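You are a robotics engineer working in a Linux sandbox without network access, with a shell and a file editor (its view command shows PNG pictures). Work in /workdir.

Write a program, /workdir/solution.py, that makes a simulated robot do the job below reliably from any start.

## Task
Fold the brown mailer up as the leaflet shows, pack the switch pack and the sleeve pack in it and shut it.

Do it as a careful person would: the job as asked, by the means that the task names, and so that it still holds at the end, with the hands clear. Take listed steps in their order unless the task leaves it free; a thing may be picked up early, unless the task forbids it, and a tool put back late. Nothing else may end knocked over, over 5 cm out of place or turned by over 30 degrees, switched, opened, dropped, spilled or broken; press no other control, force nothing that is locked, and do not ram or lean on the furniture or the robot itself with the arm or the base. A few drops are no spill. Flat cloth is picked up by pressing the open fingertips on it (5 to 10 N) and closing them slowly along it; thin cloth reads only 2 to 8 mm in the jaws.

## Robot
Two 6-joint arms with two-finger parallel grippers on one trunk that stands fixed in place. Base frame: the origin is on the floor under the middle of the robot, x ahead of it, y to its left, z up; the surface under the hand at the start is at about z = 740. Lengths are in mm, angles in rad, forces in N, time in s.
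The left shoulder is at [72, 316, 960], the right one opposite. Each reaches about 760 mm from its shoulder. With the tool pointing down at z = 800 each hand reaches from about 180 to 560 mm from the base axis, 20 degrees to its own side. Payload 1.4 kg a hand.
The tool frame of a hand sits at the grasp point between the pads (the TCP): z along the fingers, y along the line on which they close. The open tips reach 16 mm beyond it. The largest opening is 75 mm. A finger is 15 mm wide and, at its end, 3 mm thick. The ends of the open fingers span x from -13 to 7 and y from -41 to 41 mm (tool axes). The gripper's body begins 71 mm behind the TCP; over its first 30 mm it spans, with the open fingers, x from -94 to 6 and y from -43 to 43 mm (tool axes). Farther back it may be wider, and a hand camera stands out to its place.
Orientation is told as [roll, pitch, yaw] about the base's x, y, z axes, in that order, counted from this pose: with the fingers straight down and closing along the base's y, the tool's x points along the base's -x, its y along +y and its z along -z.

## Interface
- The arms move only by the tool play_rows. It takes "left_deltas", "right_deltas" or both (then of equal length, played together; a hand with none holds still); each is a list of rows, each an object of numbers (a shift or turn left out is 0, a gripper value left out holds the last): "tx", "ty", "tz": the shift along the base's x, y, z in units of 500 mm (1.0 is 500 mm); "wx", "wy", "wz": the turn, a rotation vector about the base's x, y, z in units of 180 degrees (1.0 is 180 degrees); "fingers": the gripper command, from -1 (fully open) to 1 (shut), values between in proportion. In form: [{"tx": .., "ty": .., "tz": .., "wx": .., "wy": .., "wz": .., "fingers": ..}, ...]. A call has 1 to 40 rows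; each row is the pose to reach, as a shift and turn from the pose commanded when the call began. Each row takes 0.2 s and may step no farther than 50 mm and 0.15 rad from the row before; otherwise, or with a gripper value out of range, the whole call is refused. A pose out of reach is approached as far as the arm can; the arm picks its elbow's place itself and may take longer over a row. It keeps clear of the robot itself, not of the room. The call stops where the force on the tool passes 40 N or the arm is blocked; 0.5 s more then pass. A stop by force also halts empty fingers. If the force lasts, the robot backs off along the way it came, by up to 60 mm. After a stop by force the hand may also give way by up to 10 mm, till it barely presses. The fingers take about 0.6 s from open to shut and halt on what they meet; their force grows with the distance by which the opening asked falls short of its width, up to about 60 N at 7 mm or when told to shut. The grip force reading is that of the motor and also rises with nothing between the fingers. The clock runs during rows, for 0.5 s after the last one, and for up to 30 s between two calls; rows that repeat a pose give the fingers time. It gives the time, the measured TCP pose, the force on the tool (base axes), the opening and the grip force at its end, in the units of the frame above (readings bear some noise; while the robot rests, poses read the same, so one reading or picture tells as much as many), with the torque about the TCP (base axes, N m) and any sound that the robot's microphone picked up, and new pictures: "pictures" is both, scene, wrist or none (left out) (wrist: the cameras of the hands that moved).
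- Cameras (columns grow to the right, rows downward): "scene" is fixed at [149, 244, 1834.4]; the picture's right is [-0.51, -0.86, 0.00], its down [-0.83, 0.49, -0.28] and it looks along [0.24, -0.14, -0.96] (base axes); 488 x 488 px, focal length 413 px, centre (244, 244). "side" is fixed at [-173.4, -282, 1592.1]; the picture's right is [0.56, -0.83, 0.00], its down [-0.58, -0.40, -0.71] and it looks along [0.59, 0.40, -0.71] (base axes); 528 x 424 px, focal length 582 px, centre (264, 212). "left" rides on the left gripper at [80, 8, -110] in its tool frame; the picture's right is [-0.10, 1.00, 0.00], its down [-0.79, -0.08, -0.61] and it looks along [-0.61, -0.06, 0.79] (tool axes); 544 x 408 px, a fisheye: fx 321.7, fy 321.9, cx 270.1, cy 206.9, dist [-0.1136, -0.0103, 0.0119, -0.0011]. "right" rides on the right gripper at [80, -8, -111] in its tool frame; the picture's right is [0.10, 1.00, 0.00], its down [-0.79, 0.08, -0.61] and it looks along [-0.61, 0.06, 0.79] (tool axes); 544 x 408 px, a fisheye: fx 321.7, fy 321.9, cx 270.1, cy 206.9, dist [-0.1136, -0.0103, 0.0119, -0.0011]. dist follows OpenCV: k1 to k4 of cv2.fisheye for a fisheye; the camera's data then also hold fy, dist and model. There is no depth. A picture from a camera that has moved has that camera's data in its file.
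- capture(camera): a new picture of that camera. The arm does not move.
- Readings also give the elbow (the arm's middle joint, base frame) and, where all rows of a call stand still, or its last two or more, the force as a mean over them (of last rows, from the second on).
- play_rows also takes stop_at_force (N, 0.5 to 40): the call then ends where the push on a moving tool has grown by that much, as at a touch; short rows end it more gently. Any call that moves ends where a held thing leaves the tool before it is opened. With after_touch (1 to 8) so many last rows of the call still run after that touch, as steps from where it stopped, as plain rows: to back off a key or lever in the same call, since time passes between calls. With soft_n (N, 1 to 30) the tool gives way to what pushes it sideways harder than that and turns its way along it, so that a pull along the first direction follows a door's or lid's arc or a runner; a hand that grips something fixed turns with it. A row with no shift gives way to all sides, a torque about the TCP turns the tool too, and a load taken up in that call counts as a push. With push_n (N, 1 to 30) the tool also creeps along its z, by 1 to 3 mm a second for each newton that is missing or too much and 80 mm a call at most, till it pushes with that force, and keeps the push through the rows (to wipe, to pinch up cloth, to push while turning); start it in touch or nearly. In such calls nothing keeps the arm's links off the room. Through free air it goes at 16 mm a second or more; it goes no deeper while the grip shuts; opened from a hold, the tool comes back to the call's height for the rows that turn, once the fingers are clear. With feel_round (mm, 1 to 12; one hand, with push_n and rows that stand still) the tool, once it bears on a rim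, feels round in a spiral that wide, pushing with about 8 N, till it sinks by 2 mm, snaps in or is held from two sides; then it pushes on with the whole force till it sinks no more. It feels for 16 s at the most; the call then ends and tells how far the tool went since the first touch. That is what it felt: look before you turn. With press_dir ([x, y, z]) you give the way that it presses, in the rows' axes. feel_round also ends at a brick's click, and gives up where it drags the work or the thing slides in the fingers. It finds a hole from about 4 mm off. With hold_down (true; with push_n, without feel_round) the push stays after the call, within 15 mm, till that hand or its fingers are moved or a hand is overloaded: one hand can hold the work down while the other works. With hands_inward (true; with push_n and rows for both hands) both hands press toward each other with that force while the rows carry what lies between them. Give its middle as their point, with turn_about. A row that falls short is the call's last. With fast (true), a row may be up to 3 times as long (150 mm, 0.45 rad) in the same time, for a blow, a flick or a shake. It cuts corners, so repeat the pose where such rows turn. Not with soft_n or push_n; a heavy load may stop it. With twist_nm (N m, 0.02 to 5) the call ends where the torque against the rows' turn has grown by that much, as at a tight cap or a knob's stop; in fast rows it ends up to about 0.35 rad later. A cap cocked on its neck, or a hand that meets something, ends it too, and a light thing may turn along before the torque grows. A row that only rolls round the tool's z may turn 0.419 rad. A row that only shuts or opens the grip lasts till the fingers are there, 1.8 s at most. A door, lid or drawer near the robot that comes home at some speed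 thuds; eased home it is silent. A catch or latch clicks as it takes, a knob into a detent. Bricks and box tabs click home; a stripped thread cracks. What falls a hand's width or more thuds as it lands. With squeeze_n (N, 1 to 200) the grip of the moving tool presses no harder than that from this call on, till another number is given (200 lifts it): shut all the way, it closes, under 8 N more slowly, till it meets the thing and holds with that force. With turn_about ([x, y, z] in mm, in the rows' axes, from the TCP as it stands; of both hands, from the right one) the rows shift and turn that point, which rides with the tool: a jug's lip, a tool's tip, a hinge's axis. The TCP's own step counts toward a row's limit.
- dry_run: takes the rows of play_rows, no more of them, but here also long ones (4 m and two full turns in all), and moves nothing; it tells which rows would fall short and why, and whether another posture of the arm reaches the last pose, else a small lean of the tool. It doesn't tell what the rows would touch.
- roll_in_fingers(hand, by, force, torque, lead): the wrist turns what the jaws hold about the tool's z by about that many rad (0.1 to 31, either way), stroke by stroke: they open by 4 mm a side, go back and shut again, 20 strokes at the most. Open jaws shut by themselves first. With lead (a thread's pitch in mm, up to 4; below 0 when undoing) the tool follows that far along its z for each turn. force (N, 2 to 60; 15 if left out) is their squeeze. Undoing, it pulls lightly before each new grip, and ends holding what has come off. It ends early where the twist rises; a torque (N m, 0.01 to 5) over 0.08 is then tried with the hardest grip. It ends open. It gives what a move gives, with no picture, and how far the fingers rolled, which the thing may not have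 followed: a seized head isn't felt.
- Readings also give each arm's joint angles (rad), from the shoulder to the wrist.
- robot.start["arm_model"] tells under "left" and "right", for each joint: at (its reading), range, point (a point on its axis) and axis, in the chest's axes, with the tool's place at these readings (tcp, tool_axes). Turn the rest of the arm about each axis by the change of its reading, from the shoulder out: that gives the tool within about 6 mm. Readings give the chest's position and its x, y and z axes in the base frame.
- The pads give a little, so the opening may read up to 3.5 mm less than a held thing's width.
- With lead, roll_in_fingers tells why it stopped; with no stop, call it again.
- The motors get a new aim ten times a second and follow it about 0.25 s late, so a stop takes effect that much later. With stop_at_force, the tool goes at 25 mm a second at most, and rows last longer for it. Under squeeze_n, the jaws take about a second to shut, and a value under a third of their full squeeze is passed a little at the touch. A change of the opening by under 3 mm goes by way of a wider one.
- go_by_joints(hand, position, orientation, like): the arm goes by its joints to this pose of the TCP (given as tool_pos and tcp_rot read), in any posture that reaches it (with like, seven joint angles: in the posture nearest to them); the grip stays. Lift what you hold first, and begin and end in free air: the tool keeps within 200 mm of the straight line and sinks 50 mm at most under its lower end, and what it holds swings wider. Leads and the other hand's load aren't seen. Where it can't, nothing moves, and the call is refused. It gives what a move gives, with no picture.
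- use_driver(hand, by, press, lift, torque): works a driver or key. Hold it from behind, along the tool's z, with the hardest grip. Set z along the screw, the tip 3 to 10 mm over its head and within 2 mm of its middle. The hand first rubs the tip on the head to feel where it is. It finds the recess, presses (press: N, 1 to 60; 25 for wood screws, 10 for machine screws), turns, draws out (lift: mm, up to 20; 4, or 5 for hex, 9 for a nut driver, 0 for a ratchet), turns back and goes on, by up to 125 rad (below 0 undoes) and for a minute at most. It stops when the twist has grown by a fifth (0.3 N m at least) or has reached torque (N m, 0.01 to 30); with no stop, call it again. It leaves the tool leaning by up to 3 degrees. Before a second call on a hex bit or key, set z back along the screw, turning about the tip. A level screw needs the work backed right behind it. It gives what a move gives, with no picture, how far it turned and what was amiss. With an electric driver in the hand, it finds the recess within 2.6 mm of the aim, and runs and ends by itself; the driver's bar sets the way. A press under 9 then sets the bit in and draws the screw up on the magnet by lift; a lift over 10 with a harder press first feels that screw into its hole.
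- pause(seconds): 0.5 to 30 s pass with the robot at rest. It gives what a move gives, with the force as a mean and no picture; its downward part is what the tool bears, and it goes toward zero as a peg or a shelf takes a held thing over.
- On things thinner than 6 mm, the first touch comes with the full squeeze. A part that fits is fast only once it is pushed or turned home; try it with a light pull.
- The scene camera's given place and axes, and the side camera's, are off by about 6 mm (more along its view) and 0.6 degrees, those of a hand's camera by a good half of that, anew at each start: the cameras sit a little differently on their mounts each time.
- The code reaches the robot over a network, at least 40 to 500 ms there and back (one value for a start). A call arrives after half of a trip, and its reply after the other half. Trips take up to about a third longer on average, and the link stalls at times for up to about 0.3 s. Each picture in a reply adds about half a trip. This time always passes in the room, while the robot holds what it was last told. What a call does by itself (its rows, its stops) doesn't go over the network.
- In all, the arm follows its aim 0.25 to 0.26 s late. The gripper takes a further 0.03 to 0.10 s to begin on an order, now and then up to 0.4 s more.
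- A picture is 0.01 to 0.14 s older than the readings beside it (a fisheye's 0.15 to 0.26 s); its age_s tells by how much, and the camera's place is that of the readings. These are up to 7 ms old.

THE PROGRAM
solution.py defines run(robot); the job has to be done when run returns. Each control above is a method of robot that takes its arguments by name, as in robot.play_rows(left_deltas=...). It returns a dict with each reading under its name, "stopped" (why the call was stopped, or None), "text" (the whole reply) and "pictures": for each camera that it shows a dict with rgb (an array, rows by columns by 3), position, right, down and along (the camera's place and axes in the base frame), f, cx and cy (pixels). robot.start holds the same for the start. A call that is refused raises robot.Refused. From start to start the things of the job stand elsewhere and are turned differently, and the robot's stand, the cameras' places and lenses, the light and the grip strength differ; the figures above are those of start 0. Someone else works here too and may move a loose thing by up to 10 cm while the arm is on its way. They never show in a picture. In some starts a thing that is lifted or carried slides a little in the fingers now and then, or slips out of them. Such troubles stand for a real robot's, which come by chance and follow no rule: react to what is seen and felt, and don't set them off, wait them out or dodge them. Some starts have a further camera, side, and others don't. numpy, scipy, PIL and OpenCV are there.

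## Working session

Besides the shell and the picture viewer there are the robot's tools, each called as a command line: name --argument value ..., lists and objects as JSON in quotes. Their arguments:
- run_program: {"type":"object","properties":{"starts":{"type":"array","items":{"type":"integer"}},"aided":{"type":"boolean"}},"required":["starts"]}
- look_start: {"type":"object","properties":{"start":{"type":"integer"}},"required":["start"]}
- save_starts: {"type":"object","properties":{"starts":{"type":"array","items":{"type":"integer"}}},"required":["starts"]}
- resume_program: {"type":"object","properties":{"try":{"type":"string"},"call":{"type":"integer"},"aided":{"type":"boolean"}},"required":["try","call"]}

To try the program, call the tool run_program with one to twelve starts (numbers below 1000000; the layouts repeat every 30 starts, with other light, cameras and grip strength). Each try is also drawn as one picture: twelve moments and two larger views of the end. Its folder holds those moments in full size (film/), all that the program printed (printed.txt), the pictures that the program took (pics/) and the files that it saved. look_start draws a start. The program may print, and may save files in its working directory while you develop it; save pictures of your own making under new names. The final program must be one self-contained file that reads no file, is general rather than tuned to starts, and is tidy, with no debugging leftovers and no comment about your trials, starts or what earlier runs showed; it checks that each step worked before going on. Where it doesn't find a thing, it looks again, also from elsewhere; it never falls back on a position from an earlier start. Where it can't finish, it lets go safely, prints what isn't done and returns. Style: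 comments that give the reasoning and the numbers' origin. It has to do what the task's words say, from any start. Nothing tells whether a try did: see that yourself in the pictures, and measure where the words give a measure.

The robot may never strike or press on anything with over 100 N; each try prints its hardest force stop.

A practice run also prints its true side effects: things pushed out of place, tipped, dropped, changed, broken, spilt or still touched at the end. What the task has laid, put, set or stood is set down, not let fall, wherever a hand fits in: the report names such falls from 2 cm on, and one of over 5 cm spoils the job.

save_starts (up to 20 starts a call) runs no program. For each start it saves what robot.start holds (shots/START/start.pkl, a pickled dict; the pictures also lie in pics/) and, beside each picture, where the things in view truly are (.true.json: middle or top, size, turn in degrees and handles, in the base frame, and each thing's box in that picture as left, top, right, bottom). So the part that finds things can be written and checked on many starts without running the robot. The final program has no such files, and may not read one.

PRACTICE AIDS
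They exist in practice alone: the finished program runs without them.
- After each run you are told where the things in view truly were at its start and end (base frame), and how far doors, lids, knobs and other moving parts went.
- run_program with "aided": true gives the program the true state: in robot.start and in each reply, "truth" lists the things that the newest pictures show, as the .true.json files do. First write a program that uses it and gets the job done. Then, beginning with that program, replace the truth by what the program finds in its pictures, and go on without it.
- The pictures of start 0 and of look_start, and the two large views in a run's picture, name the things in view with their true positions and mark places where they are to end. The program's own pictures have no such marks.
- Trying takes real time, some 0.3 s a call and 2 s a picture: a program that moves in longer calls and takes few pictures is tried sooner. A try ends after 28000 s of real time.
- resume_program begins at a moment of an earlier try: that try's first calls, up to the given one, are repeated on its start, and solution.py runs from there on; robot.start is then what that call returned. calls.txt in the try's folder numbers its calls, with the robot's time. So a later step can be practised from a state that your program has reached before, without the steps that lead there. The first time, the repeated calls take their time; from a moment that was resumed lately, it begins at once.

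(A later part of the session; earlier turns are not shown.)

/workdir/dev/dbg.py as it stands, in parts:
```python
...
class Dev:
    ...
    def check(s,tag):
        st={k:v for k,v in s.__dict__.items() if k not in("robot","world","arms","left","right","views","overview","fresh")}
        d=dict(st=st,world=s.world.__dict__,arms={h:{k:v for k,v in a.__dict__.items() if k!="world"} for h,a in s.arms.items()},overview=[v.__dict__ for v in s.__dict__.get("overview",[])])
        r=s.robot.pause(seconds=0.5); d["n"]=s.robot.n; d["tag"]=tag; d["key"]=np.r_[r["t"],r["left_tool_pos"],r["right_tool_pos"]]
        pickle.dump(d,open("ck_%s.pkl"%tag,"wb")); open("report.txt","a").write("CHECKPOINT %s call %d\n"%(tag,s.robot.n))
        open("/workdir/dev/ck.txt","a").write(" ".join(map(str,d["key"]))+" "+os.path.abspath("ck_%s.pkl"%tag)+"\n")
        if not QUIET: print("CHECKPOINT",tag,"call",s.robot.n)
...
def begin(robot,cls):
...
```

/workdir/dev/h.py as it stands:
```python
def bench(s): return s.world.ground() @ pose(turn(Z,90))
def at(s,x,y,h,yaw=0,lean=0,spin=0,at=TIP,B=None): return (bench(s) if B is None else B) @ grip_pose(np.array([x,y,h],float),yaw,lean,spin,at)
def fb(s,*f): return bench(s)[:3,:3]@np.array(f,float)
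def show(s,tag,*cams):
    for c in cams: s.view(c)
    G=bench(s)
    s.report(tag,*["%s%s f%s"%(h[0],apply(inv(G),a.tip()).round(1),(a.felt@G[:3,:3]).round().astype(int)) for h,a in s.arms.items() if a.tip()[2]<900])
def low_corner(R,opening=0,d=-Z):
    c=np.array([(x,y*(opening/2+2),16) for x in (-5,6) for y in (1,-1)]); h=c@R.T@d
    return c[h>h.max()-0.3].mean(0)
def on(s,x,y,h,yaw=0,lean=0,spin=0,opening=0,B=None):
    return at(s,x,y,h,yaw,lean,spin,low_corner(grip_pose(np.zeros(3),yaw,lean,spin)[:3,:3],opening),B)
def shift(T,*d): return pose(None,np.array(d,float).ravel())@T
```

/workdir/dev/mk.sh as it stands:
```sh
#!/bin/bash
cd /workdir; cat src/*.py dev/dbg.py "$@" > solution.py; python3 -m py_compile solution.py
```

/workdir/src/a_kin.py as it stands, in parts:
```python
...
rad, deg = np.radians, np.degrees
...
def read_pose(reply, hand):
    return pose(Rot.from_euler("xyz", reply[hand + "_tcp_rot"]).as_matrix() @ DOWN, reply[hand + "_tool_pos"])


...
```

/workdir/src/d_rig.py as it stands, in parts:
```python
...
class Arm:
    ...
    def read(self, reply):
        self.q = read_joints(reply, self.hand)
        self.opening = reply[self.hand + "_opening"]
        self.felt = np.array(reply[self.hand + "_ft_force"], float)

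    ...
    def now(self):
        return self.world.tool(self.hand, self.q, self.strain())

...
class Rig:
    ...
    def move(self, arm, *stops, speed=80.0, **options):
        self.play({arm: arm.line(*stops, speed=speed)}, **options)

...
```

resume_program --try "runs/011_start26" --call 30 --aided true

```text
start 26: the program ran to its end; ended at 78 s after 32 calls; force stops 0; side effects: sm box is still touched; sm box left inner is still touched; picture: runs/017_start26/film.png
truly, at the start (base frame, mm): brown mailer middle [392.0, 27.0, 742.0], turned -76.0 degrees; switch pack middle [404.0, -317.0, 749.0], turned -107.0 degrees; brown mailer inside top [395.0, 28.0, 743.0], turned -76.0 degrees; sleeve pack middle [565.0, 377.0, 748.0], turned 3.0 degrees; brown mailer right front ear middle [336.0, -105.0, 742.0], turned to -0.0 degrees (shut 90.0, open 0.0); brown mailer right outer wall middle [421.0, -93.0, 742.0], turned to -0.0 degrees (shut 90.0, open 0.0); brown mailer right wall top middle [429.0, -126.0, 742.0], turned to -0.0 degrees (shut 90.0, open 0.0); brown mailer right inner wall middle [437.0, -158.0, 742.0], turned to -0.0 degrees (shut 90.0, open 0.0); brown mailer front wall middle [307.0, 7.0, 742.0], turned to -0.0 degrees (shut 90.0, open 0.0); brown mailer right back ear middle [502.0, -64.0, 742.0], turned to -0.0 degrees (shut 90.0, open 0.0); brown mailer back wall middle [476.0, 48.0, 742.0], turned to -0.0 degrees (shut 90.0, open 0.0); brown mailer left front ear middle [281.0, 119.0, 742.0], turned to -0.0 degrees (shut 90.0, open 0.0); brown mailer left inner wall middle [346.0, 213.0, 742.0], turned to -0.0 degrees (shut 90.0, open 0.0); brown mailer left outer wall middle [362.0, 148.0, 742.0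], turned to -0.0 degrees (shut 90.0, open 0.0); brown mailer right lid wing middle [584.0, -33.0, 742.0], turned to -0.0 degrees (shut 90.0, open 0.0); brown mailer left wall top middle [354.0, 181.0, 742.0], turned to -0.0 degrees (shut 90.0, open 0.0)
truly, at the end (base frame, mm): brown mailer middle [392.0, 25.0, 741.0], turned -76.0 degrees; switch pack middle [404.0, -317.0, 749.0], turned -107.0 degrees; brown mailer inside top [396.0, 26.0, 743.0], turned -76.0 degrees; sleeve pack middle [565.0, 377.0, 748.0], turned 3.0 degrees; brown mailer left inner wall middle [347.0, 211.0, 747.0], turned to 4.8 degrees (shut 90.0, open 0.0); brown mailer right outer wall middle [421.0, -95.0, 742.0], turned to 0.1 degrees (shut 90.0, open 0.0); brown mailer left wall top middle [355.0, 179.0, 742.0], turned to 4.6 degrees (shut 90.0, open 0.0); brown mailer right wall top middle [429.0, -128.0, 742.0], turned to -0.0 degrees (shut 90.0, open 0.0); brown mailer right front ear middle [336.0, -107.0, 742.0], turned to 0.0 degrees (shut 90.0, open 0.0); brown mailer front wall middle [308.0, 5.0, 742.0], turned to 0.1 degrees (shut 90.0, open 0.0); brown mailer left outer wall middle [363.0, 146.0, 741.0], turned to -0.0 degrees (shut 90.0, open 0.0); brown mailer right back ear middle [502.0, -66.0, 742.0], turned to 0.0 degrees (shut 90.0, open 0.0); brown mailer back wall middle [477.0, 46.0, 742.0], turned to 0.0 degrees (shut 90.0, open 0.0); brown mailer right inner wall middle [437.0, -160.0, 742.0], turned to -0.0 degrees (shut 90.0, open 0.0); brown mailer left back ear middle [448.0, 157.0, 742.0], turned to -0.0 degrees (shut 90.0, open 0.0); brown mailer left front ear middle [282.0, 117.0, 742.0], turned to -0.0 degrees (shut 90.0, open 0.0)
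truly, parts that move: brown mailer right front ear turns from 90 (shut) to 0 (open) degrees: -0 at the start, -0 to -0 on the way, 0 at the end; brown mailer right outer wall turns from 90 (shut) to 0 (open) degrees: -0 at the start, -0 to 0.1 on the way, 0.1 at the end; brown mailer right wall top turns from 90 (shut) to 0 (open) degrees: -0 at the start, -0 to -0 on the way, -0 at the end; brown mailer right inner wall turns from 90 (shut) to 0 (open) degrees: -0 at the start, -0 to -0 on the way, -0 at the end; brown mailer front wall turns from 90 (shut) to 0 (open) degrees: -0 at the start, -0 to 0.1 on the way, 0.1 at the end; brown mailer right back ear turns from 90 (shut) to 0 (open) degrees: -0 at the start, -0 to -0 on the way, 0 at the end; brown mailer back wall turns from 90 (shut) to 0 (open) degrees: -0 at the start, -0 to -0 on the way, 0 at the end; brown mailer left front ear turns from 90 (shut) to 0 (open) degrees: -0 at the start, -0 to -0 on the way, -0 at the end
resumed /workdir/runs/011_start26/ck_cal.pkl mismatch 0.6
33 t58 low l[  1.9 227.4  11. ] f[-1  0  5] r[ -2.  -52.    4.6] f[ 2  1 27] | 391.9 20.4 -76.6  || M=(391, 27, 741, -76, 0)
CHECKPOINT spat call 34
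36 t60 y226 l[  2.4 221.8  11.1] f[1 4 0] r[ -1.9 -52.4   4.6] f[ 1  1 28] | 391.9 20.4 -76.6  || M=(391, 27, 741, -76, 0)
38 t62 y222 l[  2.1 218.8  11. ] f[2 4 1] r[ -1.9 -52.4   4.6] f[ 2  1 28] | 391.9 20.4 -76.6  || M=(391, 27, 741, -76, 0)
40 t63 y218 l[  2.4 216.3  10.6] f[1 7 3] r[ -1.9 -52.4   4.6] f[ 1  0 27] | 391.9 20.4 -76.6  || M=(391, 27, 741, -76, 0)
42 t64 y214 l[  2.6 216.1  10.6] f[ 2 11  2] r[ -1.9 -52.4   4.6] f[ 1  1 28] | 391.9 20.4 -76.6  || M=(391, 27, 741, -76, 0)
44 t66 y210 l[  3.  215.7  10.5] f[ 0 13  5] r[ -1.6 -52.3   4.6] f[ 1  0 27] | 391.9 20.4 -76.6  || M=(391, 27, 741, -76, 0)
46 t67 y205 l[  3.4 215.4  10.4] f[ 0 18  7] r[ -1.6 -52.3   4.6] f[ 2 -1 28] | 391.9 20.4 -76.6  || M=(392, 27, 741, -76, 0)
48 t68 y200 l[  4.2 214.1  10.3] f[-1 19  8] r[ -1.5 -53.2   4.6] f[ 1  1 27] | 391.9 20.4 -76.6  || M=(392, 26, 741, -76, 0)
50 t70 h4 l[  4.1 213.7  10.6] f[ 0 16  5] r[ -1.5 -53.2   4.6] f[ 1  0 29] | 391.9 20.4 -76.6  || M=(392, 26, 741, -76, 0)
52 t71 h8 l[  3.9 213.3  10.7] f[ 1 15  4] r[ -1.5 -53.2   4.6] f[ 1 -1 27] | 391.9 20.4 -76.6  || M=(392, 26, 741, -76, 0)
54 t72 h12 l[  3.6 213.3  10.5] f[ 0 14  2] r[ -1.9 -53.4   4.4] f[ 1  0 28] | 391.9 20.4 -76.6  || M=(392, 26, 741, -76, 0)
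56 t73 h16 l[  3.3 212.8  10.8] f[ 1 12  0] r[ -1.3 -54.6   4.4] f[ 0  0 28] | 391.9 20.4 -76.6  || M=(392, 25, 741, -76, 0)
58 t75 h20 l[  3.  212.7  11.2] f[ 0 10 -2] r[ -1.8 -54.8   4.4] f[ 1  0 27] | 391.9 20.4 -76.6  || M=(392, 25, 741, -76, 0)
60 t76 h25 l[  2.7 212.3  16.7] f[ 2 10  0] r[ -1.8 -54.8   4.4] f[ 1  0 28] | 391.9 20.4 -76.6  || M=(392, 25, 741, -76, 0) innerL=2.8 topL=2.6
62 t77 h30 l[  2.7 211.4  21.1] f[ 1  9 -2] r[ -1.8 -54.8   4.4] f[ 1  0 28] | 391.9 20.4 -76.6  || M=(392, 25, 741, -76, 0) innerL=4.8 topL=4.6
```

```bash
cd /workdir && cat > dev/e6.py <<'E'
def run(robot):
    s,tag=begin(robot,Setup)
    L,R=s.left,s.right; w=s.world
    E=lambda y,h=0,lean=62: on(s,0,y,h,-90,lean,90,20)
    def A(a,r=63,F=8,T=1.5):
        c,n=np.cos(rad(a)),np.sin(rad(a))
        return dict(to=E(158.5+r*c,r*n),force=fb(s,0,-F*c-T*n,-F*n+T*c),rows=2)
    s.move(L,dict(to=E(221),force=fb(s,0,-3,-2.5),rows=2),A(0,T=-2)); show(s,"push")
    for a in (0,5,12,20):
        s.move(L,A(a)); show(s,"a%d"%a,"left")
    s.move(L,A(20,F=0,T=0),A(20,r=75,F=0,T=0)); show(s,"off","left")
    s.robot.pause(seconds=3); show(s,"wait","left")
    s.move(L,E(232,0),dict(force=fb(s,0,1,-1)),dict(to=E(200,0),force=fb(s,0,-1,-1)),speed=40); show(s,"under","left")
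    s.check("under")
    for y,h in ((195,15),(185,30),(170,45),(150,55),(130,65),(110,70),(90,70),(170,45),(220,30)):
        s.move(L,E(y,h)); show(s,"p%d,%d"%(y,h),"left")
    s.robot.pause(seconds=5); show(s,"wait","left","side")
E
bash dev/mk.sh dev/h.py dev/e6.py
```

```text
(no output)
```

resume_program --try "runs/017_start26" --call 34 --aided true

```text
start 26: the program crashed; ended at 79 s after 19 calls; force stops 1, the hardest at 40 N; side effects: sm box is still touched; picture: runs/018_start26/film.png
truly, at the start (base frame, mm): brown mailer middle [392.0, 27.0, 742.0], turned -76.0 degrees; switch pack middle [404.0, -317.0, 749.0], turned -107.0 degrees; brown mailer inside top [395.0, 28.0, 743.0], turned -76.0 degrees; sleeve pack middle [565.0, 377.0, 748.0], turned 3.0 degrees; brown mailer right front ear middle [336.0, -105.0, 742.0], turned to -0.0 degrees (shut 90.0, open 0.0); brown mailer right outer wall middle [421.0, -93.0, 742.0], turned to -0.0 degrees (shut 90.0, open 0.0); brown mailer right wall top middle [429.0, -126.0, 742.0], turned to -0.0 degrees (shut 90.0, open 0.0); brown mailer right inner wall middle [437.0, -158.0, 742.0], turned to -0.0 degrees (shut 90.0, open 0.0); brown mailer front wall middle [307.0, 7.0, 742.0], turned to -0.0 degrees (shut 90.0, open 0.0); brown mailer right back ear middle [502.0, -64.0, 742.0], turned to -0.0 degrees (shut 90.0, open 0.0); brown mailer back wall middle [476.0, 48.0, 742.0], turned to -0.0 degrees (shut 90.0, open 0.0); brown mailer left front ear middle [281.0, 119.0, 742.0], turned to -0.0 degrees (shut 90.0, open 0.0); brown mailer left inner wall middle [346.0, 213.0, 742.0], turned to -0.0 degrees (shut 90.0, open 0.0); brown mailer left outer wall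 middle [362.0, 148.0, 742.0], turned to -0.0 degrees (shut 90.0, open 0.0); brown mailer right lid wing middle [584.0, -33.0, 742.0], turned to -0.0 degrees (shut 90.0, open 0.0); brown mailer left wall top middle [354.0, 181.0, 742.0], turned to -0.0 degrees (shut 90.0, open 0.0)
truly, at the end (base frame, mm): brown mailer middle [394.0, 20.0, 741.0], turned -77.0 degrees; switch pack middle [404.0, -317.0, 749.0], turned -107.0 degrees; brown mailer inside top [398.0, 21.0, 743.0], turned -77.0 degrees; sleeve pack middle [565.0, 377.0, 748.0], turned 3.0 degrees; brown mailer left inner wall middle [349.0, 206.0, 744.0], turned to 1.3 degrees (shut 90.0, open 0.0); brown mailer right outer wall middle [423.0, -101.0, 742.0], turned to 0.2 degrees (shut 90.0, open 0.0); brown mailer left wall top middle [357.0, 173.0, 742.0], turned to 1.3 degrees (shut 90.0, open 0.0); brown mailer front wall middle [309.0, 0.0, 742.0], turned to 0.2 degrees (shut 90.0, open 0.0); brown mailer right front ear middle [337.0, -112.0, 742.0], turned to 0.0 degrees (shut 90.0, open 0.0); brown mailer right wall top middle [430.0, -134.0, 742.0], turned to -0.0 degrees (shut 90.0, open 0.0); brown mailer left outer wall middle [365.0, 140.0, 742.0], turned to 0.5 degrees (shut 90.0, open 0.0); brown mailer back wall middle [479.0, 40.0, 742.0], turned to 0.0 degrees (shut 90.0, open 0.0); brown mailer right back ear middle [504.0, -72.0, 742.0], turned to 0.0 degrees (shut 90.0, open 0.0); brown mailer right inner wall middle [438.0, -166.0, 742.0], turned to -0.0 degrees (shut 90.0, open 0.0); brown mailer left back ear middle [450.0, 151.0, 742.0], turned to 0.0 degrees (shut 90.0, open 0.0); brown mailer left front ear middle [284.0, 112.0, 742.0], turned to -0.0 degrees (shut 90.0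, open 0.0)
truly, parts that move: brown mailer right front ear turns from 90 (shut) to 0 (open) degrees: -0 at the start, -0 to -0 on the way, 0 at the end; brown mailer right outer wall turns from 90 (shut) to 0 (open) degrees: -0 at the start, -0 to 0.5 on the way, 0.2 at the end; brown mailer right wall top turns from 90 (shut) to 0 (open) degrees: -0 at the start, -0 to -0 on the way, -0 at the end; brown mailer right inner wall turns from 90 (shut) to 0 (open) degrees: -0 at the start, -0 to -0 on the way, -0 at the end; brown mailer front wall turns from 90 (shut) to 0 (open) degrees: -0 at the start, -0 to 0.2 on the way, 0.2 at the end; brown mailer right back ear turns from 90 (shut) to 0 (open) degrees: -0 at the start, -0 to -0 on the way, 0 at the end; brown mailer back wall turns from 90 (shut) to 0 (open) degrees: -0 at the start, -0 to 0.1 on the way, 0 at the end; brown mailer left front ear turns from 90 (shut) to 0 (open) degrees: -0 at the start, -0 to -0 on the way, -0 at the end
ed /workdir/runs/017_start26/ck_spat.pkl mismatch 0.8
35 t61 push l[  1.6 216.   12.4] f[2 8 0] r[ -1.9 -52.4   4.6] f[ 1  0 27] | 391.9 20.4 -76.6 
37 t62 a0 l[  1.7 215.1  12. ] f[ 0  8 -1] r[ -1.9 -52.4   4.6] f[ 1  0 28] | 391.9 20.4 -76.6  || M=(391, 27, 741, -76, 0)
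39 t63 a5 l[  1.4 215.   16.8] f[ 2  7 -2] r[ -1.9 -52.4   4.6] f[ 0  0 28] | 391.9 20.4 -76.6  || M=(391, 27, 741, -76, 0) innerL=2.2 topL=2.2
41 t64 a12 l[  1.5 213.7  24.1] f[ 2  8 -1] r[ -1.9 -52.4   4.6] f[ 1  0 28] | 391.9 20.4 -76.6  || M=(391, 27, 741, -76, 0) innerL=6 topL=6
43 t66 a20 l[  1.1 211.9  31.4] f[2 8 0] r[ -1.9 -52.4   4.6] f[ 0  0 28] | 391.9 20.4 -76.6  || M=(391, 27, 741, -76, 0) innerL=9 outerL=0.7 topL=9
45 t68 off l[  2.5 223.4  36.4] f[ 0 -1 -1] r[ -1.9 -52.4   4.6] f[ 1  0 28] | 391.9 20.4 -76.6  || M=(391, 27, 741, -76, 0) innerL=0.5
47 t72 wait l[  2.8 223.7  36.5] f[ 0 -1 -1] r[ -1.9 -52.4   4.6] f[ 1  0 28] | 391.9 20.4 -76.6  || M=(391, 27, 741, -76, 0) innerL=0.5
49 t74 under l[  4.7 213.4  10.7] f[-1 18  6] r[ -2.2 -54.    4.3] f[ 2  0 28] | 391.9 20.4 -76.6  || M=(392, 25, 741, -76, 0)
CHECKPOINT under call 50
52 t77 p195,15 l[  3.5 209.7  11.7] f[ 0 11  0] r[ -1.3 -56.5   4.8] f[ 1  0 27] | 391.9 20.4 -76.6  || M=(393, 23, 741, -76, 0) innerL=0.9 outerR=0.5 topL=0.6
   # 53 stopped in row 2 (right hand): the force on the tool passed its limit at 40 N (the readings are from after the stop); the commanded pose is now the measured one
Traceback (most recent call last):
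  File "solution.py", line 888, in run
    s.move(L,E(y,h)); show(s,"p%d,%d"%(y,h),"left")
    ~~~~~~^^^^^^^^^^
  File "solution.py", line 689, in move
    self.play({arm: arm.line(*stops, speed=speed)}, **options)
    ~~~~~~~~~^^^^^^^^^^^^^^^^^^^^^^^^^^^^^^^^^^^^^^^^^^^^^^^^^
  File "solution.py", line 664, in play
    self._send(steps[k:k + 40], options)
    ~~~~~~~~~~^^^^^^^^^^^^^^^^^^^^^^^^^^
  File "solution.py", line 818, in _send
    try: super()._send(steps,options)
         ~~~~~~~~~~~~~^^^^^^^^^^^^^^^
  File "solution.py", line 686, in _send
    raise Trouble(reply["stopped"] or short[0])
<run_path>.Trouble: stopped in row 2 (right hand): the force on the tool passed its limit at 40 N (the readings are from after the stop); the commanded pose is now the measured one
```

```bash
cd /workdir && cat > dev/e6.py <<'E'
def run(robot):
    s,tag=begin(robot,Setup)
    L,R=s.left,s.right; w=s.world
    s.move(R,dict(force=fb(s,0,3,-17)))
    E=lambda y,h=0,lean=62: on(s,0,y,h,-90,lean,90,20)
    def A(a,r=63,F=7,T=1.5):
        c,n=np.cos(rad(a)),np.sin(rad(a))
        return dict(to=E(158.5+r*c,r*n,62-a/3),force=fb(s,0,-F*c-T*n,-F*n+T*c),rows=1)
    s.move(L,dict(to=E(221),force=fb(s,0,-3,-2.5),rows=2),A(0,T=-2.5)); show(s,"push")
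    for a in (15,30,45,60):
        s.move(L,A(a-10),A(a-5),A(a)); show(s,"a%d"%a,"left")
    s.move(L,A(60,F=0,T=0),A(60,r=80,F=0,T=0)); show(s,"off","left")
    s.robot.pause(seconds=3); show(s,"wait","left")
    s.move(L,E(240,50),E(232,4),E(200,3),speed=60); show(s,"under","left")
    s.check("under")
    for y,h in ((185,15),(175,35),(160,50),(145,60),(125,68),(105,72),(85,72),(150,60),(200,30)):
        s.move(L,E(y,h)); show(s,"p%d,%d"%(y,h),"left")
    s.robot.pause(seconds=5); show(s,"wait","left","side")
E
bash dev/mk.sh dev/h.py dev/e6.py
```

```text
(no output)
```

resume_program --try "runs/017_start26" --call 34 --aided true

```text
start 26: the program crashed; ended at 62 s after 2 calls; force stops 1, the hardest at 40 N; side effects: sm box is still touched; picture: runs/019_start26/film.png
truly, at the start (base frame, mm): brown mailer middle [392.0, 27.0, 742.0], turned -76.0 degrees; switch pack middle [404.0, -317.0, 749.0], turned -107.0 degrees; brown mailer inside top [395.0, 28.0, 743.0], turned -76.0 degrees; sleeve pack middle [565.0, 377.0, 748.0], turned 3.0 degrees; brown mailer right front ear middle [336.0, -105.0, 742.0], turned to -0.0 degrees (shut 90.0, open 0.0); brown mailer right outer wall middle [421.0, -93.0, 742.0], turned to -0.0 degrees (shut 90.0, open 0.0); brown mailer right wall top middle [429.0, -126.0, 742.0], turned to -0.0 degrees (shut 90.0, open 0.0); brown mailer right inner wall middle [437.0, -158.0, 742.0], turned to -0.0 degrees (shut 90.0, open 0.0); brown mailer front wall middle [307.0, 7.0, 742.0], turned to -0.0 degrees (shut 90.0, open 0.0); brown mailer right back ear middle [502.0, -64.0, 742.0], turned to -0.0 degrees (shut 90.0, open 0.0); brown mailer back wall middle [476.0, 48.0, 742.0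], turned to -0.0 degrees (shut 90.0, open 0.0); brown mailer left front ear middle [281.0, 119.0, 742.0], turned to -0.0 degrees (shut 90.0, open 0.0); brown mailer left inner wall middle [346.0, 213.0, 742.0], turned to -0.0 degrees (shut 90.0, open 0.0); brown mailer left outer wall middle [362.0, 148.0, 742.0], turned to -0.0 degrees (shut 90.0, open 0.0); brown mailer right lid wing middle [584.0, -33.0, 742.0], turned to -0.0 degrees (shut 90.0, open 0.0); brown mailer left wall top middle [354.0, 181.0, 742.0], turned to -0.0 degrees (shut 90.0, open 0.0)
truly, at the end (base frame, mm): brown mailer middle [392.0, 27.0, 741.0], turned -76.0 degrees; switch pack middle [404.0, -317.0, 749.0], turned -107.0 degrees; brown mailer inside top [396.0, 28.0, 743.0], turned -76.0 degrees; sleeve pack middle [565.0, 377.0, 748.0], turned 3.0 degrees; brown mailer left inner wall middle [346.0, 213.0, 742.0], turned to -0.0 degrees (shut 90.0, open 0.0); brown mailer right outer wall middle [421.0, -93.0, 742.0], turned to 0.0 degrees (shut 90.0, open 0.0); brown mailer left wall top middle [354.0, 181.0, 742.0], turned to -0.0 degrees (shut 90.0, open 0.0); brown mailer right wall top middle [429.0, -126.0, 742.0], turned to -0.0 degrees (shut 90.0, open 0.0); brown mailer right front ear middle [336.0, -105.0, 742.0], turned to 0.0 degrees (shut 90.0, open 0.0); brown mailer front wall middle [308.0, 7.0, 742.0], turned to 0.0 degrees (shut 90.0, open 0.0); brown mailer right back ear middle [502.0, -64.0, 742.0], turned to 0.0 degrees (shut 90.0, open 0.0); brown mailer back wall middle [476.0, 48.0, 741.0], turned to -0.0 degrees (shut 90.0, open 0.0); brown mailer left outer wall middle [362.0, 148.0, 742.0], turned to 0.0 degrees (shut 90.0, open 0.0); brown mailer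 right inner wall middle [437.0, -158.0, 742.0], turned to -0.0 degrees (shut 90.0, open 0.0); brown mailer left back ear middle [448.0, 159.0, 741.0], turned to 0.0 degrees (shut 90.0, open 0.0); brown mailer left front ear middle [281.0, 118.0, 742.0], turned to -0.0 degrees (shut 90.0, open 0.0)
truly, parts that move: brown mailer right front ear turns from 90 (shut) to 0 (open) degrees: -0 at the start, -0 to -0 on the way, 0 at the end; brown mailer right outer wall turns from 90 (shut) to 0 (open) degrees: -0 at the start, -0 to -0 on the way, 0 at the end; brown mailer right wall top turns from 90 (shut) to 0 (open) degrees: -0 at the start, -0 to -0 on the way, -0 at the end; brown mailer right inner wall turns from 90 (shut) to 0 (open) degrees: -0 at the start, -0 to -0 on the way, -0 at the end; brown mailer front wall turns from 90 (shut) to 0 (open) degrees: -0 at the start, -0 to -0 on the way, 0 at the end; brown mailer right back ear turns from 90 (shut) to 0 (open) degrees: -0 at the start, -0 to -0 on the way, 0 at the end; brown mailer back wall turns from 90 (shut) to 0 (open) degrees: -0 at the start, -0 to -0 on the way, -0 at the end; brown mailer left front ear turns from 90 (shut) to 0 (open) degrees: -0 at the start, -0 to -0 on the way, -0 at the end
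resumed /workdir/runs/017_start26/ck_spat.pkl mismatch 0.8
   # 36 stopped in row 3 (left hand): the force on the tool passed its limit at 40 N (the readings are from after the stop); the commanded pose is now the measured one
Traceback (most recent call last):
  File "solution.py", line 881, in run
    s.move(L,dict(to=E(221),force=fb(s,0,-3,-2.5),rows=2),A(0,T=-2.5)); show(s,"push")
    ~~~~~~^^^^^^^^^^^^^^^^^^^^^^^^^^^^^^^^^^^^^^^^^^^^^^^^^^^^^^^^^^^^
  File "solution.py", line 689, in move
    self.play({arm: arm.line(*stops, speed=speed)}, **options)
    ~~~~~~~~~^^^^^^^^^^^^^^^^^^^^^^^^^^^^^^^^^^^^^^^^^^^^^^^^^
  File "solution.py", line 664, in play
    self._send(steps[k:k + 40], options)
    ~~~~~~~~~~^^^^^^^^^^^^^^^^^^^^^^^^^^
  File "solution.py", line 818, in _send
    try: super()._send(steps,options)
         ~~~~~~~~~~~~~^^^^^^^^^^^^^^^
  File "solution.py", line 686, in _send
    raise Trouble(reply["stopped"] or short[0])
<run_path>.Trouble: stopped in row 3 (left hand): the force on the tool passed its limit at 40 N (the readings are from after the stop); the commanded pose is now the measured one
```

```bash
cd /workdir && cat > dev/e6.py <<'E'
def run(robot):
    s,tag=begin(robot,Setup)
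    L,R=s.left,s.right; w=s.world
    s.move(R,dict(force=fb(s,0,3,-17)))
    E=lambda y,h=0,lean=62: on(s,0,y,h,-90,lean,90,20)
    def A(a,r=63,F=7,T=1.5):
        c,n=np.cos(rad(a)),np.sin(rad(a))
        return dict(to=E(158.5+r*c,r*n,62-a/3),force=fb(s,0,-F*c-T*n,-F*n+T*c),rows=1)
    try: s.move(L,dict(to=E(221),force=fb(s,0,-3,-2.5),rows=2),A(0,T=-2.5))
    except Trouble: 
        show(s,"stopped"); s.move(L,dict(rows=2)); show(s,"later")
        s.move(L,dict(to=E(221),force=fb(s,0,-3,-2.5),rows=4),A(0,T=-2.5))
    show(s,"push")
    for a in (15,30,45,60):
        s.move(L,A(a-10),A(a-5),A(a)); show(s,"a%d"%a,"left")
    s.move(L,A(60,F=0,T=0),A(60,r=80,F=0,T=0)); show(s,"off","left")
    s.robot.pause(seconds=3); show(s,"wait","left")
    s.move(L,E(240,50),E(232,4),E(200,3),speed=60); show(s,"under","left")
    s.check("under")
    for y,h in ((185,15),(175,35),(160,50),(145,60),(125,68),(105,72),(85,72),(150,60),(200,30)):
        s.move(L,E(y,h)); show(s,"p%d,%d"%(y,h),"left")
    s.robot.pause(seconds=5); show(s,"wait","left","side")
E
bash dev/mk.sh dev/h.py dev/e6.py
```

```text
(no output)
```

resume_program --try "runs/017_start26" --call 34 --aided true

```text
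start 26: the program ran to its end; ended at 100 s after 40 calls; force stops 1, the hardest at 40 N; side effects: sm box is still touched; picture: runs/020_start26/film.png
truly, at the start (base frame, mm): brown mailer middle [392.0, 27.0, 742.0], turned -76.0 degrees; switch pack middle [404.0, -317.0, 749.0], turned -107.0 degrees; brown mailer inside top [395.0, 28.0, 743.0], turned -76.0 degrees; sleeve pack middle [565.0, 377.0, 748.0], turned 3.0 degrees; brown mailer right front ear middle [336.0, -105.0, 742.0], turned to -0.0 degrees (shut 90.0, open 0.0); brown mailer right outer wall middle [421.0, -93.0, 742.0], turned to -0.0 degrees (shut 90.0, open 0.0); brown mailer right wall top middle [429.0, -126.0, 742.0], turned to -0.0 degrees (shut 90.0, open 0.0); brown mailer right inner wall middle [437.0, -158.0, 742.0], turned to -0.0 degrees (shut 90.0, open 0.0); brown mailer front wall middle [307.0, 7.0, 742.0], turned to -0.0 degrees (shut 90.0, open 0.0); brown mailer right back ear middle [502.0, -64.0, 742.0], turned to -0.0 degrees (shut 90.0, open 0.0); brown mailer back wall middle [476.0, 48.0, 742.0], turned to -0.0 degrees (shut 90.0, open 0.0); brown mailer left front ear middle [281.0, 119.0, 742.0], turned to -0.0 degrees (shut 90.0, open 0.0); brown mailer left inner wall middle [346.0, 213.0, 742.0], turned to -0.0 degrees (shut 90.0, open 0.0); brown mailer left outer wall middle [362.0, 148.0, 742.0], turned to -0.0 degrees (shut 90.0, open 0.0); brown mailer right lid wing middle [584.0, -33.0, 742.0], turned to -0.0 degrees (shut 90.0, open 0.0); brown mailer left wall top middle [354.0, 181.0, 742.0], turned to -0.0 degrees (shut 90.0, open 0.0)
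truly, at the end (base frame, mm): brown mailer middle [410.0, -31.0, 741.0], turned -74.0 degrees; switch pack middle [404.0, -317.0, 749.0], turned -107.0 degrees; brown mailer inside top [414.0, -30.0, 743.0], turned -74.0 degrees; sleeve pack middle [565.0, 377.0, 748.0], turned 3.0 degrees; brown mailer front wall middle [327.0, -55.0, 742.0], turned to 0.1 degrees (shut 90.0, open 0.0); brown mailer left inner wall middle [360.0, 144.0, 781.0], turned to 1.3 degrees (shut 90.0, open 0.0); brown mailer back wall middle [494.0, -8.0, 741.0], turned to 0.0 degrees (shut 90.0, open 0.0); brown mailer left wall top middle [369.0, 116.0, 767.0], turned to 1.3 degrees (shut 90.0, open 0.0); brown mailer left outer wall middle [377.0, 86.0, 753.0], turned to 22.7 degrees (shut 90.0, open 0.0); brown mailer right outer wall middle [444.0, -151.0, 742.0], turned to 0.1 degrees (shut 90.0, open 0.0); brown mailer left front ear middle [297.0, 56.0, 742.0], turned to 0.0 degrees (shut 90.0, open 0.0); brown mailer right front ear middle [360.0, -165.0, 742.0], turned to 0.1 degrees (shut 90.0, open 0.0); brown mailer left back ear middle [461.0, 102.0, 742.0], turned to 0.0 degrees (shut 90.0, open 0.0); brown mailer right back ear middle [524.0, -119.0, 742.0], turned to 0.2 degrees (shut 90.0, open 0.0); brown mailer right wall top middle [454.0, -183.0, 742.0], turned to -0.0 degrees (shut 90.0, open 0.0); brown mailer lid middle [576.0, 16.0, 741.0], turned to -0.0 degrees (shut 90.0, open 0.0)
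truly, parts that move: brown mailer right front ear turns from 90 (shut) to 0 (open) degrees: -0 at the start, -0 to 0.1 on the way, 0.1 at the end; brown mailer right outer wall turns from 90 (shut) to 0 (open) degrees: -0 at the start, -0 to 0.2 on the way, 0.1 at the end; brown mailer right wall top turns from 90 (shut) to 0 (open) degrees: -0 at the start, -0 to -0 on the way, -0 at the end; brown mailer right inner wall turns from 90 (shut) to 0 (open) degrees: -0 at the start, -0 to -0 on the way, -0 at the end; brown mailer front wall turns from 90 (shut) to 0 (open) degrees: -0 at the start, -0 to 0.1 on the way, 0.1 at the end; brown mailer right back ear turns from 90 (shut) to 0 (open) degrees: -0 at the start, -0 to 0.2 on the way, 0.2 at the end; brown mailer back wall turns from 90 (shut) to 0 (open) degrees: -0 at the start, -0 to -0 on the way, 0 at the end; brown mailer left front ear turns from 90 (shut) to 0 (open) degrees: -0 at the start, -0 to -0 on the way, 0 at the end
 M=(393, 17, 741, -75, 0) innerL=1.3 topL=1.2
42 t68 a30 l[ -3.9 194.2  44. ] f[ 3  2 -3] r[  0.7 -55.6   7.4] f[1 0 1] | 391.9 20.4 -76.6  || M=(393, 17, 741, -75, 0) innerL=1.3 topL=1.2
44 t69 a45 l[ -4.9 187.2  51. ] f[ 0  1 -1] r[  0.7 -55.6   7.4] f[0 0 2] | 391.9 20.4 -76.6  || M=(393, 17, 741, -75, 0) innerL=1.3 topL=1.2
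46 t71 a60 l[ -1.9 177.   55.5] f[ 1  1 -3] r[  0.7 -55.6   7.4] f[0 0 1] | 391.9 20.4 -76.6  || M=(393, 17, 741, -75, 0) innerL=1.3 topL=1.2
48 t72 off l[  1.1 189.4  76.1] f[-1 -2 -3] r[  0.7 -55.6   7.4] f[ 1 -1  2] | 391.9 20.4 -76.6  || M=(393, 17, 741, -75, 0) innerL=1.3 topL=1.2
50 t76 wait l[  1.6 189.5  76.3] f[-1 -2 -3] r[  0.7 -55.6   7.4] f[ 1 -1  2] | 391.9 20.4 -76.6  || M=(393, 17, 741, -75, 0) innerL=1.3 topL=1.2
52 t79 under l[  0.8 196.1  11. ] f[ 1  3 -1] r[  0.7 -55.6   7.4] f[ 0 -1  2] | 391.9 20.4 -76.6  || M=(394, 16, 741, -75, 0) innerL=1.6 outerL=1.9 topL=1.7
CHECKPOINT under call 53
55 t82 p185,15 l[  1.  181.1  23. ] f[ 2  2 -3] r[  0.9 -56.6   7.3] f[ 0 -1  1] | 391.9 20.4 -76.6  || M=(397, 5, 742, -76, 0) innerL=3.1 outerL=6 topL=3.5
57 t83 p175,35 l[  2.9 172.2  41.7] f[ 2  3 -3] r[  0.9 -56.6   7.3] f[ 0 -2  2] | 391.9 20.4 -76.6  || M=(399, 2, 742, -76, 0) innerL=6 outerL=11 topL=7
59 t84 p160,50 l[  0.7 156.7  55.5] f[ 3  3 -3] r[  0.7 -57.5   7.3] f[ 0 -1  1] | 391.9 20.4 -76.6  || M=(400, -4, 742, -76, 0) innerL=7 outerL=19 topL=8
61 t85 p145,60 l[  0.2 142.9  64.8] f[ 2  2 -2] r[  0.7 -57.5   7.3] f[-1 -1  2] | 391.9 20.4 -76.6  || M=(400, -4, 742, -76, 0) innerL=6 outerL=29 topL=7
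63 t87 p125,68 l[ -0.1 122.3  74.7] f[ 0  1 -1] r[  0.6 -57.2   7.3] f[ 1 -1  1] | 391.9 20.4 -76.6  || M=(401, -5, 742, -76, 0) innerL=5 outerL=42 topL=6
65 t88 p105,72 l[ -2.1 102.2  78.1] f[ 3  2 -4] r[  0.6 -57.2   7.3] f[0 0 1] | 391.9 20.4 -76.6  || M=(404, -16, 742, -75, 0) innerL=3.2 outerL=49 topL=4.6
67 t89 p85,72 l[-1.  81.4 78.6] f[-2  3  0] r[  0.6 -57.2   7.3] f[0 0 2] | 391.9 20.4 -76.6  || M=(410, -32, 742, -74, 0) innerL=1.0 outerL=52 topL=2.5
69 t91 p150,60 l[  1.6 144.5  68.5] f[-1 -1  1] r[  0.4 -56.8   7.3] f[0 0 2] | 391.9 20.4 -76.6  || M=(411, -31, 741, -74, 0) innerL=1.3 outerL=23 topL=1.3
71 t93 p200,30 l[  1.7 194.5  38.6] f[1 0 0] r[  0.9 -56.6   7.3] f[ 0 -1  1] | 391.9 20.4 -76.6  || M=(411, -31, 741, -74, 0) innerL=1.3 outerL=23 topL=1.3
74 t99 wait l[  1.6 194.7  38.5] f[1 0 0] r[  0.9 -56.6   7.3] f[ 0 -1  1] | 391.9 20.4 -76.6  || M=(410, -31, 741, -74, 0) innerL=1.3 outerL=23 topL=1.3
```

```bash
cd /workdir && cat > dev/e6.py <<'E'
def run(robot):
    s,tag=begin(robot,Setup)
    L,R=s.left,s.right; w=s.world
    w["x"]+=2; w["y"]-=11; w["yaw"]+=1; R.told=read_pose(robot.start,"right"); R.goal=R.now(); R.force*=0
    hold=lambda h: on(s,0,-110,h,90,15,0,75)
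    s.move(R,shift(R.goal,0,0,20),hold(20),dict(to=hold(3),speed=30),dict(force=(0,0,-6)))
    def A(a,r=50):
        c,n=np.cos(rad(a)),np.sin(rad(a))
        return at(s,0,93.2+r*c+3*n,1.5+r*n-3*c,-90,62,90)
    def go(*aa,wait=0):
        s.move(L,*[A(a) for a in aa])
        if wait: s.robot.pause(seconds=wait)
        show(s,"a%d"%aa[-1],"left")
    s.move(L,on(s,0,180,15,-90,62,90,20),dict(to=on(s,0,165,40,-90,62,90,20),open=0))
    go(40,60,90); go(60,40); go(60,90,wait=15); go(60,40); go(60,90,120); go(90,60); go(60,wait=20); go(90,120,140); go(120,90,70); go(90,120,140,165); go(140,120,90); go(70,wait=20)
E
bash dev/mk.sh dev/h.py dev/e6.py
```

```text
(no output)
```

resume_program --try "runs/020_start26" --call 53 --aided true

```text
start 26: the program ran to its end; ended at 165 s after 29 calls; force stops 1, the hardest at 40 N; side effects: sm box is still touched; sm box left inner is still touched; picture: runs/021_start26/film.png
truly, at the start (base frame, mm): brown mailer middle [392.0, 27.0, 742.0], turned -76.0 degrees; switch pack middle [404.0, -317.0, 749.0], turned -107.0 degrees; brown mailer inside top [395.0, 28.0, 743.0], turned -76.0 degrees; sleeve pack middle [565.0, 377.0, 748.0], turned 3.0 degrees; brown mailer right front ear middle [336.0, -105.0, 742.0], turned to -0.0 degrees (shut 90.0, open 0.0); brown mailer right outer wall middle [421.0, -93.0, 742.0], turned to -0.0 degrees (shut 90.0, open 0.0); brown mailer right wall top middle [429.0, -126.0, 742.0], turned to -0.0 degrees (shut 90.0, open 0.0); brown mailer right inner wall middle [437.0, -158.0, 742.0], turned to -0.0 degrees (shut 90.0, open 0.0); brown mailer front wall middle [307.0, 7.0, 742.0], turned to -0.0 degrees (shut 90.0, open 0.0); brown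 mailer right back ear middle [502.0, -64.0, 742.0], turned to -0.0 degrees (shut 90.0, open 0.0); brown mailer back wall middle [476.0, 48.0, 742.0], turned to -0.0 degrees (shut 90.0, open 0.0); brown mailer left front ear middle [281.0, 119.0, 742.0], turned to -0.0 degrees (shut 90.0, open 0.0); brown mailer left inner wall middle [346.0, 213.0, 742.0], turned to -0.0 degrees (shut 90.0, open 0.0); brown mailer left outer wall middle [362.0, 148.0, 742.0], turned to -0.0 degrees (shut 90.0, open 0.0); brown mailer right lid wing middle [584.0, -33.0, 742.0], turned to -0.0 degrees (shut 90.0, open 0.0); brown mailer left wall top middle [354.0, 181.0, 742.0], turned to -0.0 degrees (shut 90.0, open 0.0)
truly, at the end (base frame, mm): brown mailer middle [412.0, -73.0, 741.0], turned -76.0 degrees; switch pack middle [387.0, -383.0, 749.0], turned -130.0 degrees; brown mailer inside top [416.0, -72.0, 743.0], turned -76.0 degrees; sleeve pack middle [565.0, 377.0, 748.0], turned 3.0 degrees; brown mailer left inner wall middle [367.0, 106.0, 776.0], turned to 8.3 degrees (shut 90.0, open 0.0); brown mailer left wall top middle [375.0, 77.0, 760.0], turned to 4.0 degrees (shut 90.0, open 0.0); brown mailer back wall middle [497.0, -52.0, 741.0], turned to 0.0 degrees (shut 90.0, open 0.0); brown mailer front wall middle [328.0, -94.0, 742.0], turned to 0.3 degrees (shut 90.0, open 0.0); brown mailer left outer wall middle [382.0, 46.0, 750.0], turned to 16.4 degrees (shut 90.0, open 0.0); brown mailer right outer wall middle [442.0, -194.0, 742.0], turned to 0.2 degrees (shut 90.0, open 0.0); brown mailer left back ear middle [467.0, 59.0, 742.0], turned to 0.2 degrees (shut 90.0, open 0.0); brown mailer left front ear middle [301.0, 18.0, 742.0], turned to 0.2 degrees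 (shut 90.0, open 0.0); brown mailer right back ear middle [523.0, -164.0, 742.0], turned to 0.4 degrees (shut 90.0, open 0.0); brown mailer right front ear middle [357.0, -206.0, 742.0], turned to 0.4 degrees (shut 90.0, open 0.0); brown mailer right wall top middle [450.0, -227.0, 742.0], turned to 0.3 degrees (shut 90.0, open 0.0); brown mailer lid middle [579.0, -32.0, 741.0], turned to -0.0 degrees (shut 90.0, open 0.0)
truly, parts that move: brown mailer right front ear turns from 90 (shut) to 0 (open) degrees: -0 at the start, -0 to 0.4 on the way, 0.4 at the end; brown mailer right outer wall turns from 90 (shut) to 0 (open) degrees: -0 at the start, -0 to 0.8 on the way, 0.2 at the end; brown mailer right wall top turns from 90 (shut) to 0 (open) degrees: -0 at the start, -0 to 0.6 on the way, 0.3 at the end; brown mailer right inner wall turns from 90 (shut) to 0 (open) degrees: -0 at the start, -0 to 0.3 on the way, 0.3 at the end; brown mailer front wall turns from 90 (shut) to 0 (open) degrees: -0 at the start, -0 to 0.3 on the way, 0.3 at the end; brown mailer right back ear turns from 90 (shut) to 0 (open) degrees: -0 at the start, -0 to 0.4 on the way, 0.4 at the end; brown mailer back wall turns from 90 (shut) to 0 (open) degrees: -0 at the start, -0 to -0 on the way, 0 at the end; brown mailer left front ear turns from 90 (shut) to 0 (open) degrees: -0 at the start, -0 to 0.2 on the way, 0.2 at the end
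resumed /workdir/runs/020_start26/ck_under.pkl mismatch 0.7
57 t87 a90 l[  9.2 114.3  36.2] f[ 1 12  0] r[  -0.6 -136.8    3.1] f[ 0 -5 10] | 393.9 9.4 -75.6  || M=(423, -64, 741, -74, 0) innerL=13 outerL=8 outerR=0.6 topL=11
59 t89 a40 l[ 11.4 130.2  31.6] f[ 0 -3  1] r[  -1.3 -121.8    3. ] f[-1 -3 10] | 393.9 9.4 -75.6  || M=(417, -52, 741, -76, 0) innerL=13 outerL=7 topL=8
62 t106 a90 l[  8.3 109.6  41.8] f[ 1 11  2] r[  -0.5 -125.8    3.2] f[ 0 -5 10] | 393.9 9.4 -75.6  || M=(422, -68, 741, -75, 0) innerL=9 outerL=14 outerR=0.5 topL=8
64 t108 a40 l[ 10.3 128.8  32.8] f[-1 -3  1] r[  -1.1 -110.8    3.1] f[-2 -1  8] | 393.9 9.4 -75.6  || M=(415, -54, 741, -76, 0) innerL=12 outerL=8 topL=7
66 t110 a120 l[ 7.8 86.  33.1] f[-1 10  3] r[  -1.  -125.     2.5] f[ 0 -4  7] | 393.9 9.4 -75.6  || M=(429, -92, 741, -75, 0) innerL=14 outerL=6 topL=11
68 t112 a60 l[  5.4 118.2  40.1] f[ 1 -5  0] r[ -0.4 -94.2   4.2] f[0 1 8] | 393.9 9.4 -75.6  || M=(415, -63, 741, -76, 0) innerL=9 outerL=14 topL=5
71 t134 a60 l[  4.8 119.2  39.5] f[ 1 -4 -1] r[ -0.8 -94.3   3.4] f[-1  1  9] | 393.9 9.4 -75.6  || M=(414, -62, 741, -76, 0) innerL=10 outerL=13 topL=6
73 t136 a140 l[ 7.  69.6 25.4] f[0 7 3] r[  -0.4 -119.8    2.9] f[ 0 -2  5] | 393.9 9.4 -75.6  || M=(432, -110, 741, -75, 0) innerL=17 outerR=0.7 topL=13 topR=0.6
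75 t138 a70 l[  3.8 109.2  41.7] f[ 1 -6 -2] r[ -1.8 -84.    4. ] f[-1  3  7] | 393.9 9.4 -75.6  || M=(415, -72, 742, -76, 0) innerL=8 outerL=15 topL=4.8 topR=0.5
77 t140 a165 l[ 8.5 53.9 22.7] f[-3 10  8] r[  -0.  -118.5    2.8] f[ 0 -3  8] | 393.9 9.4 -75.6  || M=(435, -126, 741, -76, 0) innerL=18 outerR=0.8 topL=9 topR=0.6
79 t143 a90 l[ 3.2 93.  44.7] f[ 2 -6 -5] r[ -1.9 -83.6   4. ] f[-1  2  7] | 393.9 9.4 -75.6  || M=(418, -87, 741, -76, 0) innerL=8 outerL=18 topL=3.8
82 t164 a70 l[  1.5 108.3  42.7] f[ 1 -5  0] r[ -1.6 -78.    3.9] f[0 2 6] | 393.9 9.4 -75.6  || M=(412, -73, 741, -76, 0) innerL=8 outerL=16 topL=4.0
```

```bash
cd /workdir && python3 - <<'E'
s=open('dev/e6.py').read()
s=s.replace("s.move(L,on(s,0,180,15,-90,62,90,20),dict(to=on(s,0,165,40,-90,62,90,20),open=0))","""E=lambda y,h=0,lean=62: on(s,0,y,h,-90,lean,90,20)
    s.move(L,*[E(93+112*np.cos(rad(a)),112*np.sin(rad(a))) for a in (10,25,40,55)],E(190,70),E(235,55),dict(to=E(235,20),open=0,rows=3),E(170,20)); show(s,"set","left"); s.check("set")""")
open('dev/e6.py','w').write(s)
E
bash dev/mk.sh dev/h.py dev/e6.py
```

```text
(no output)
```

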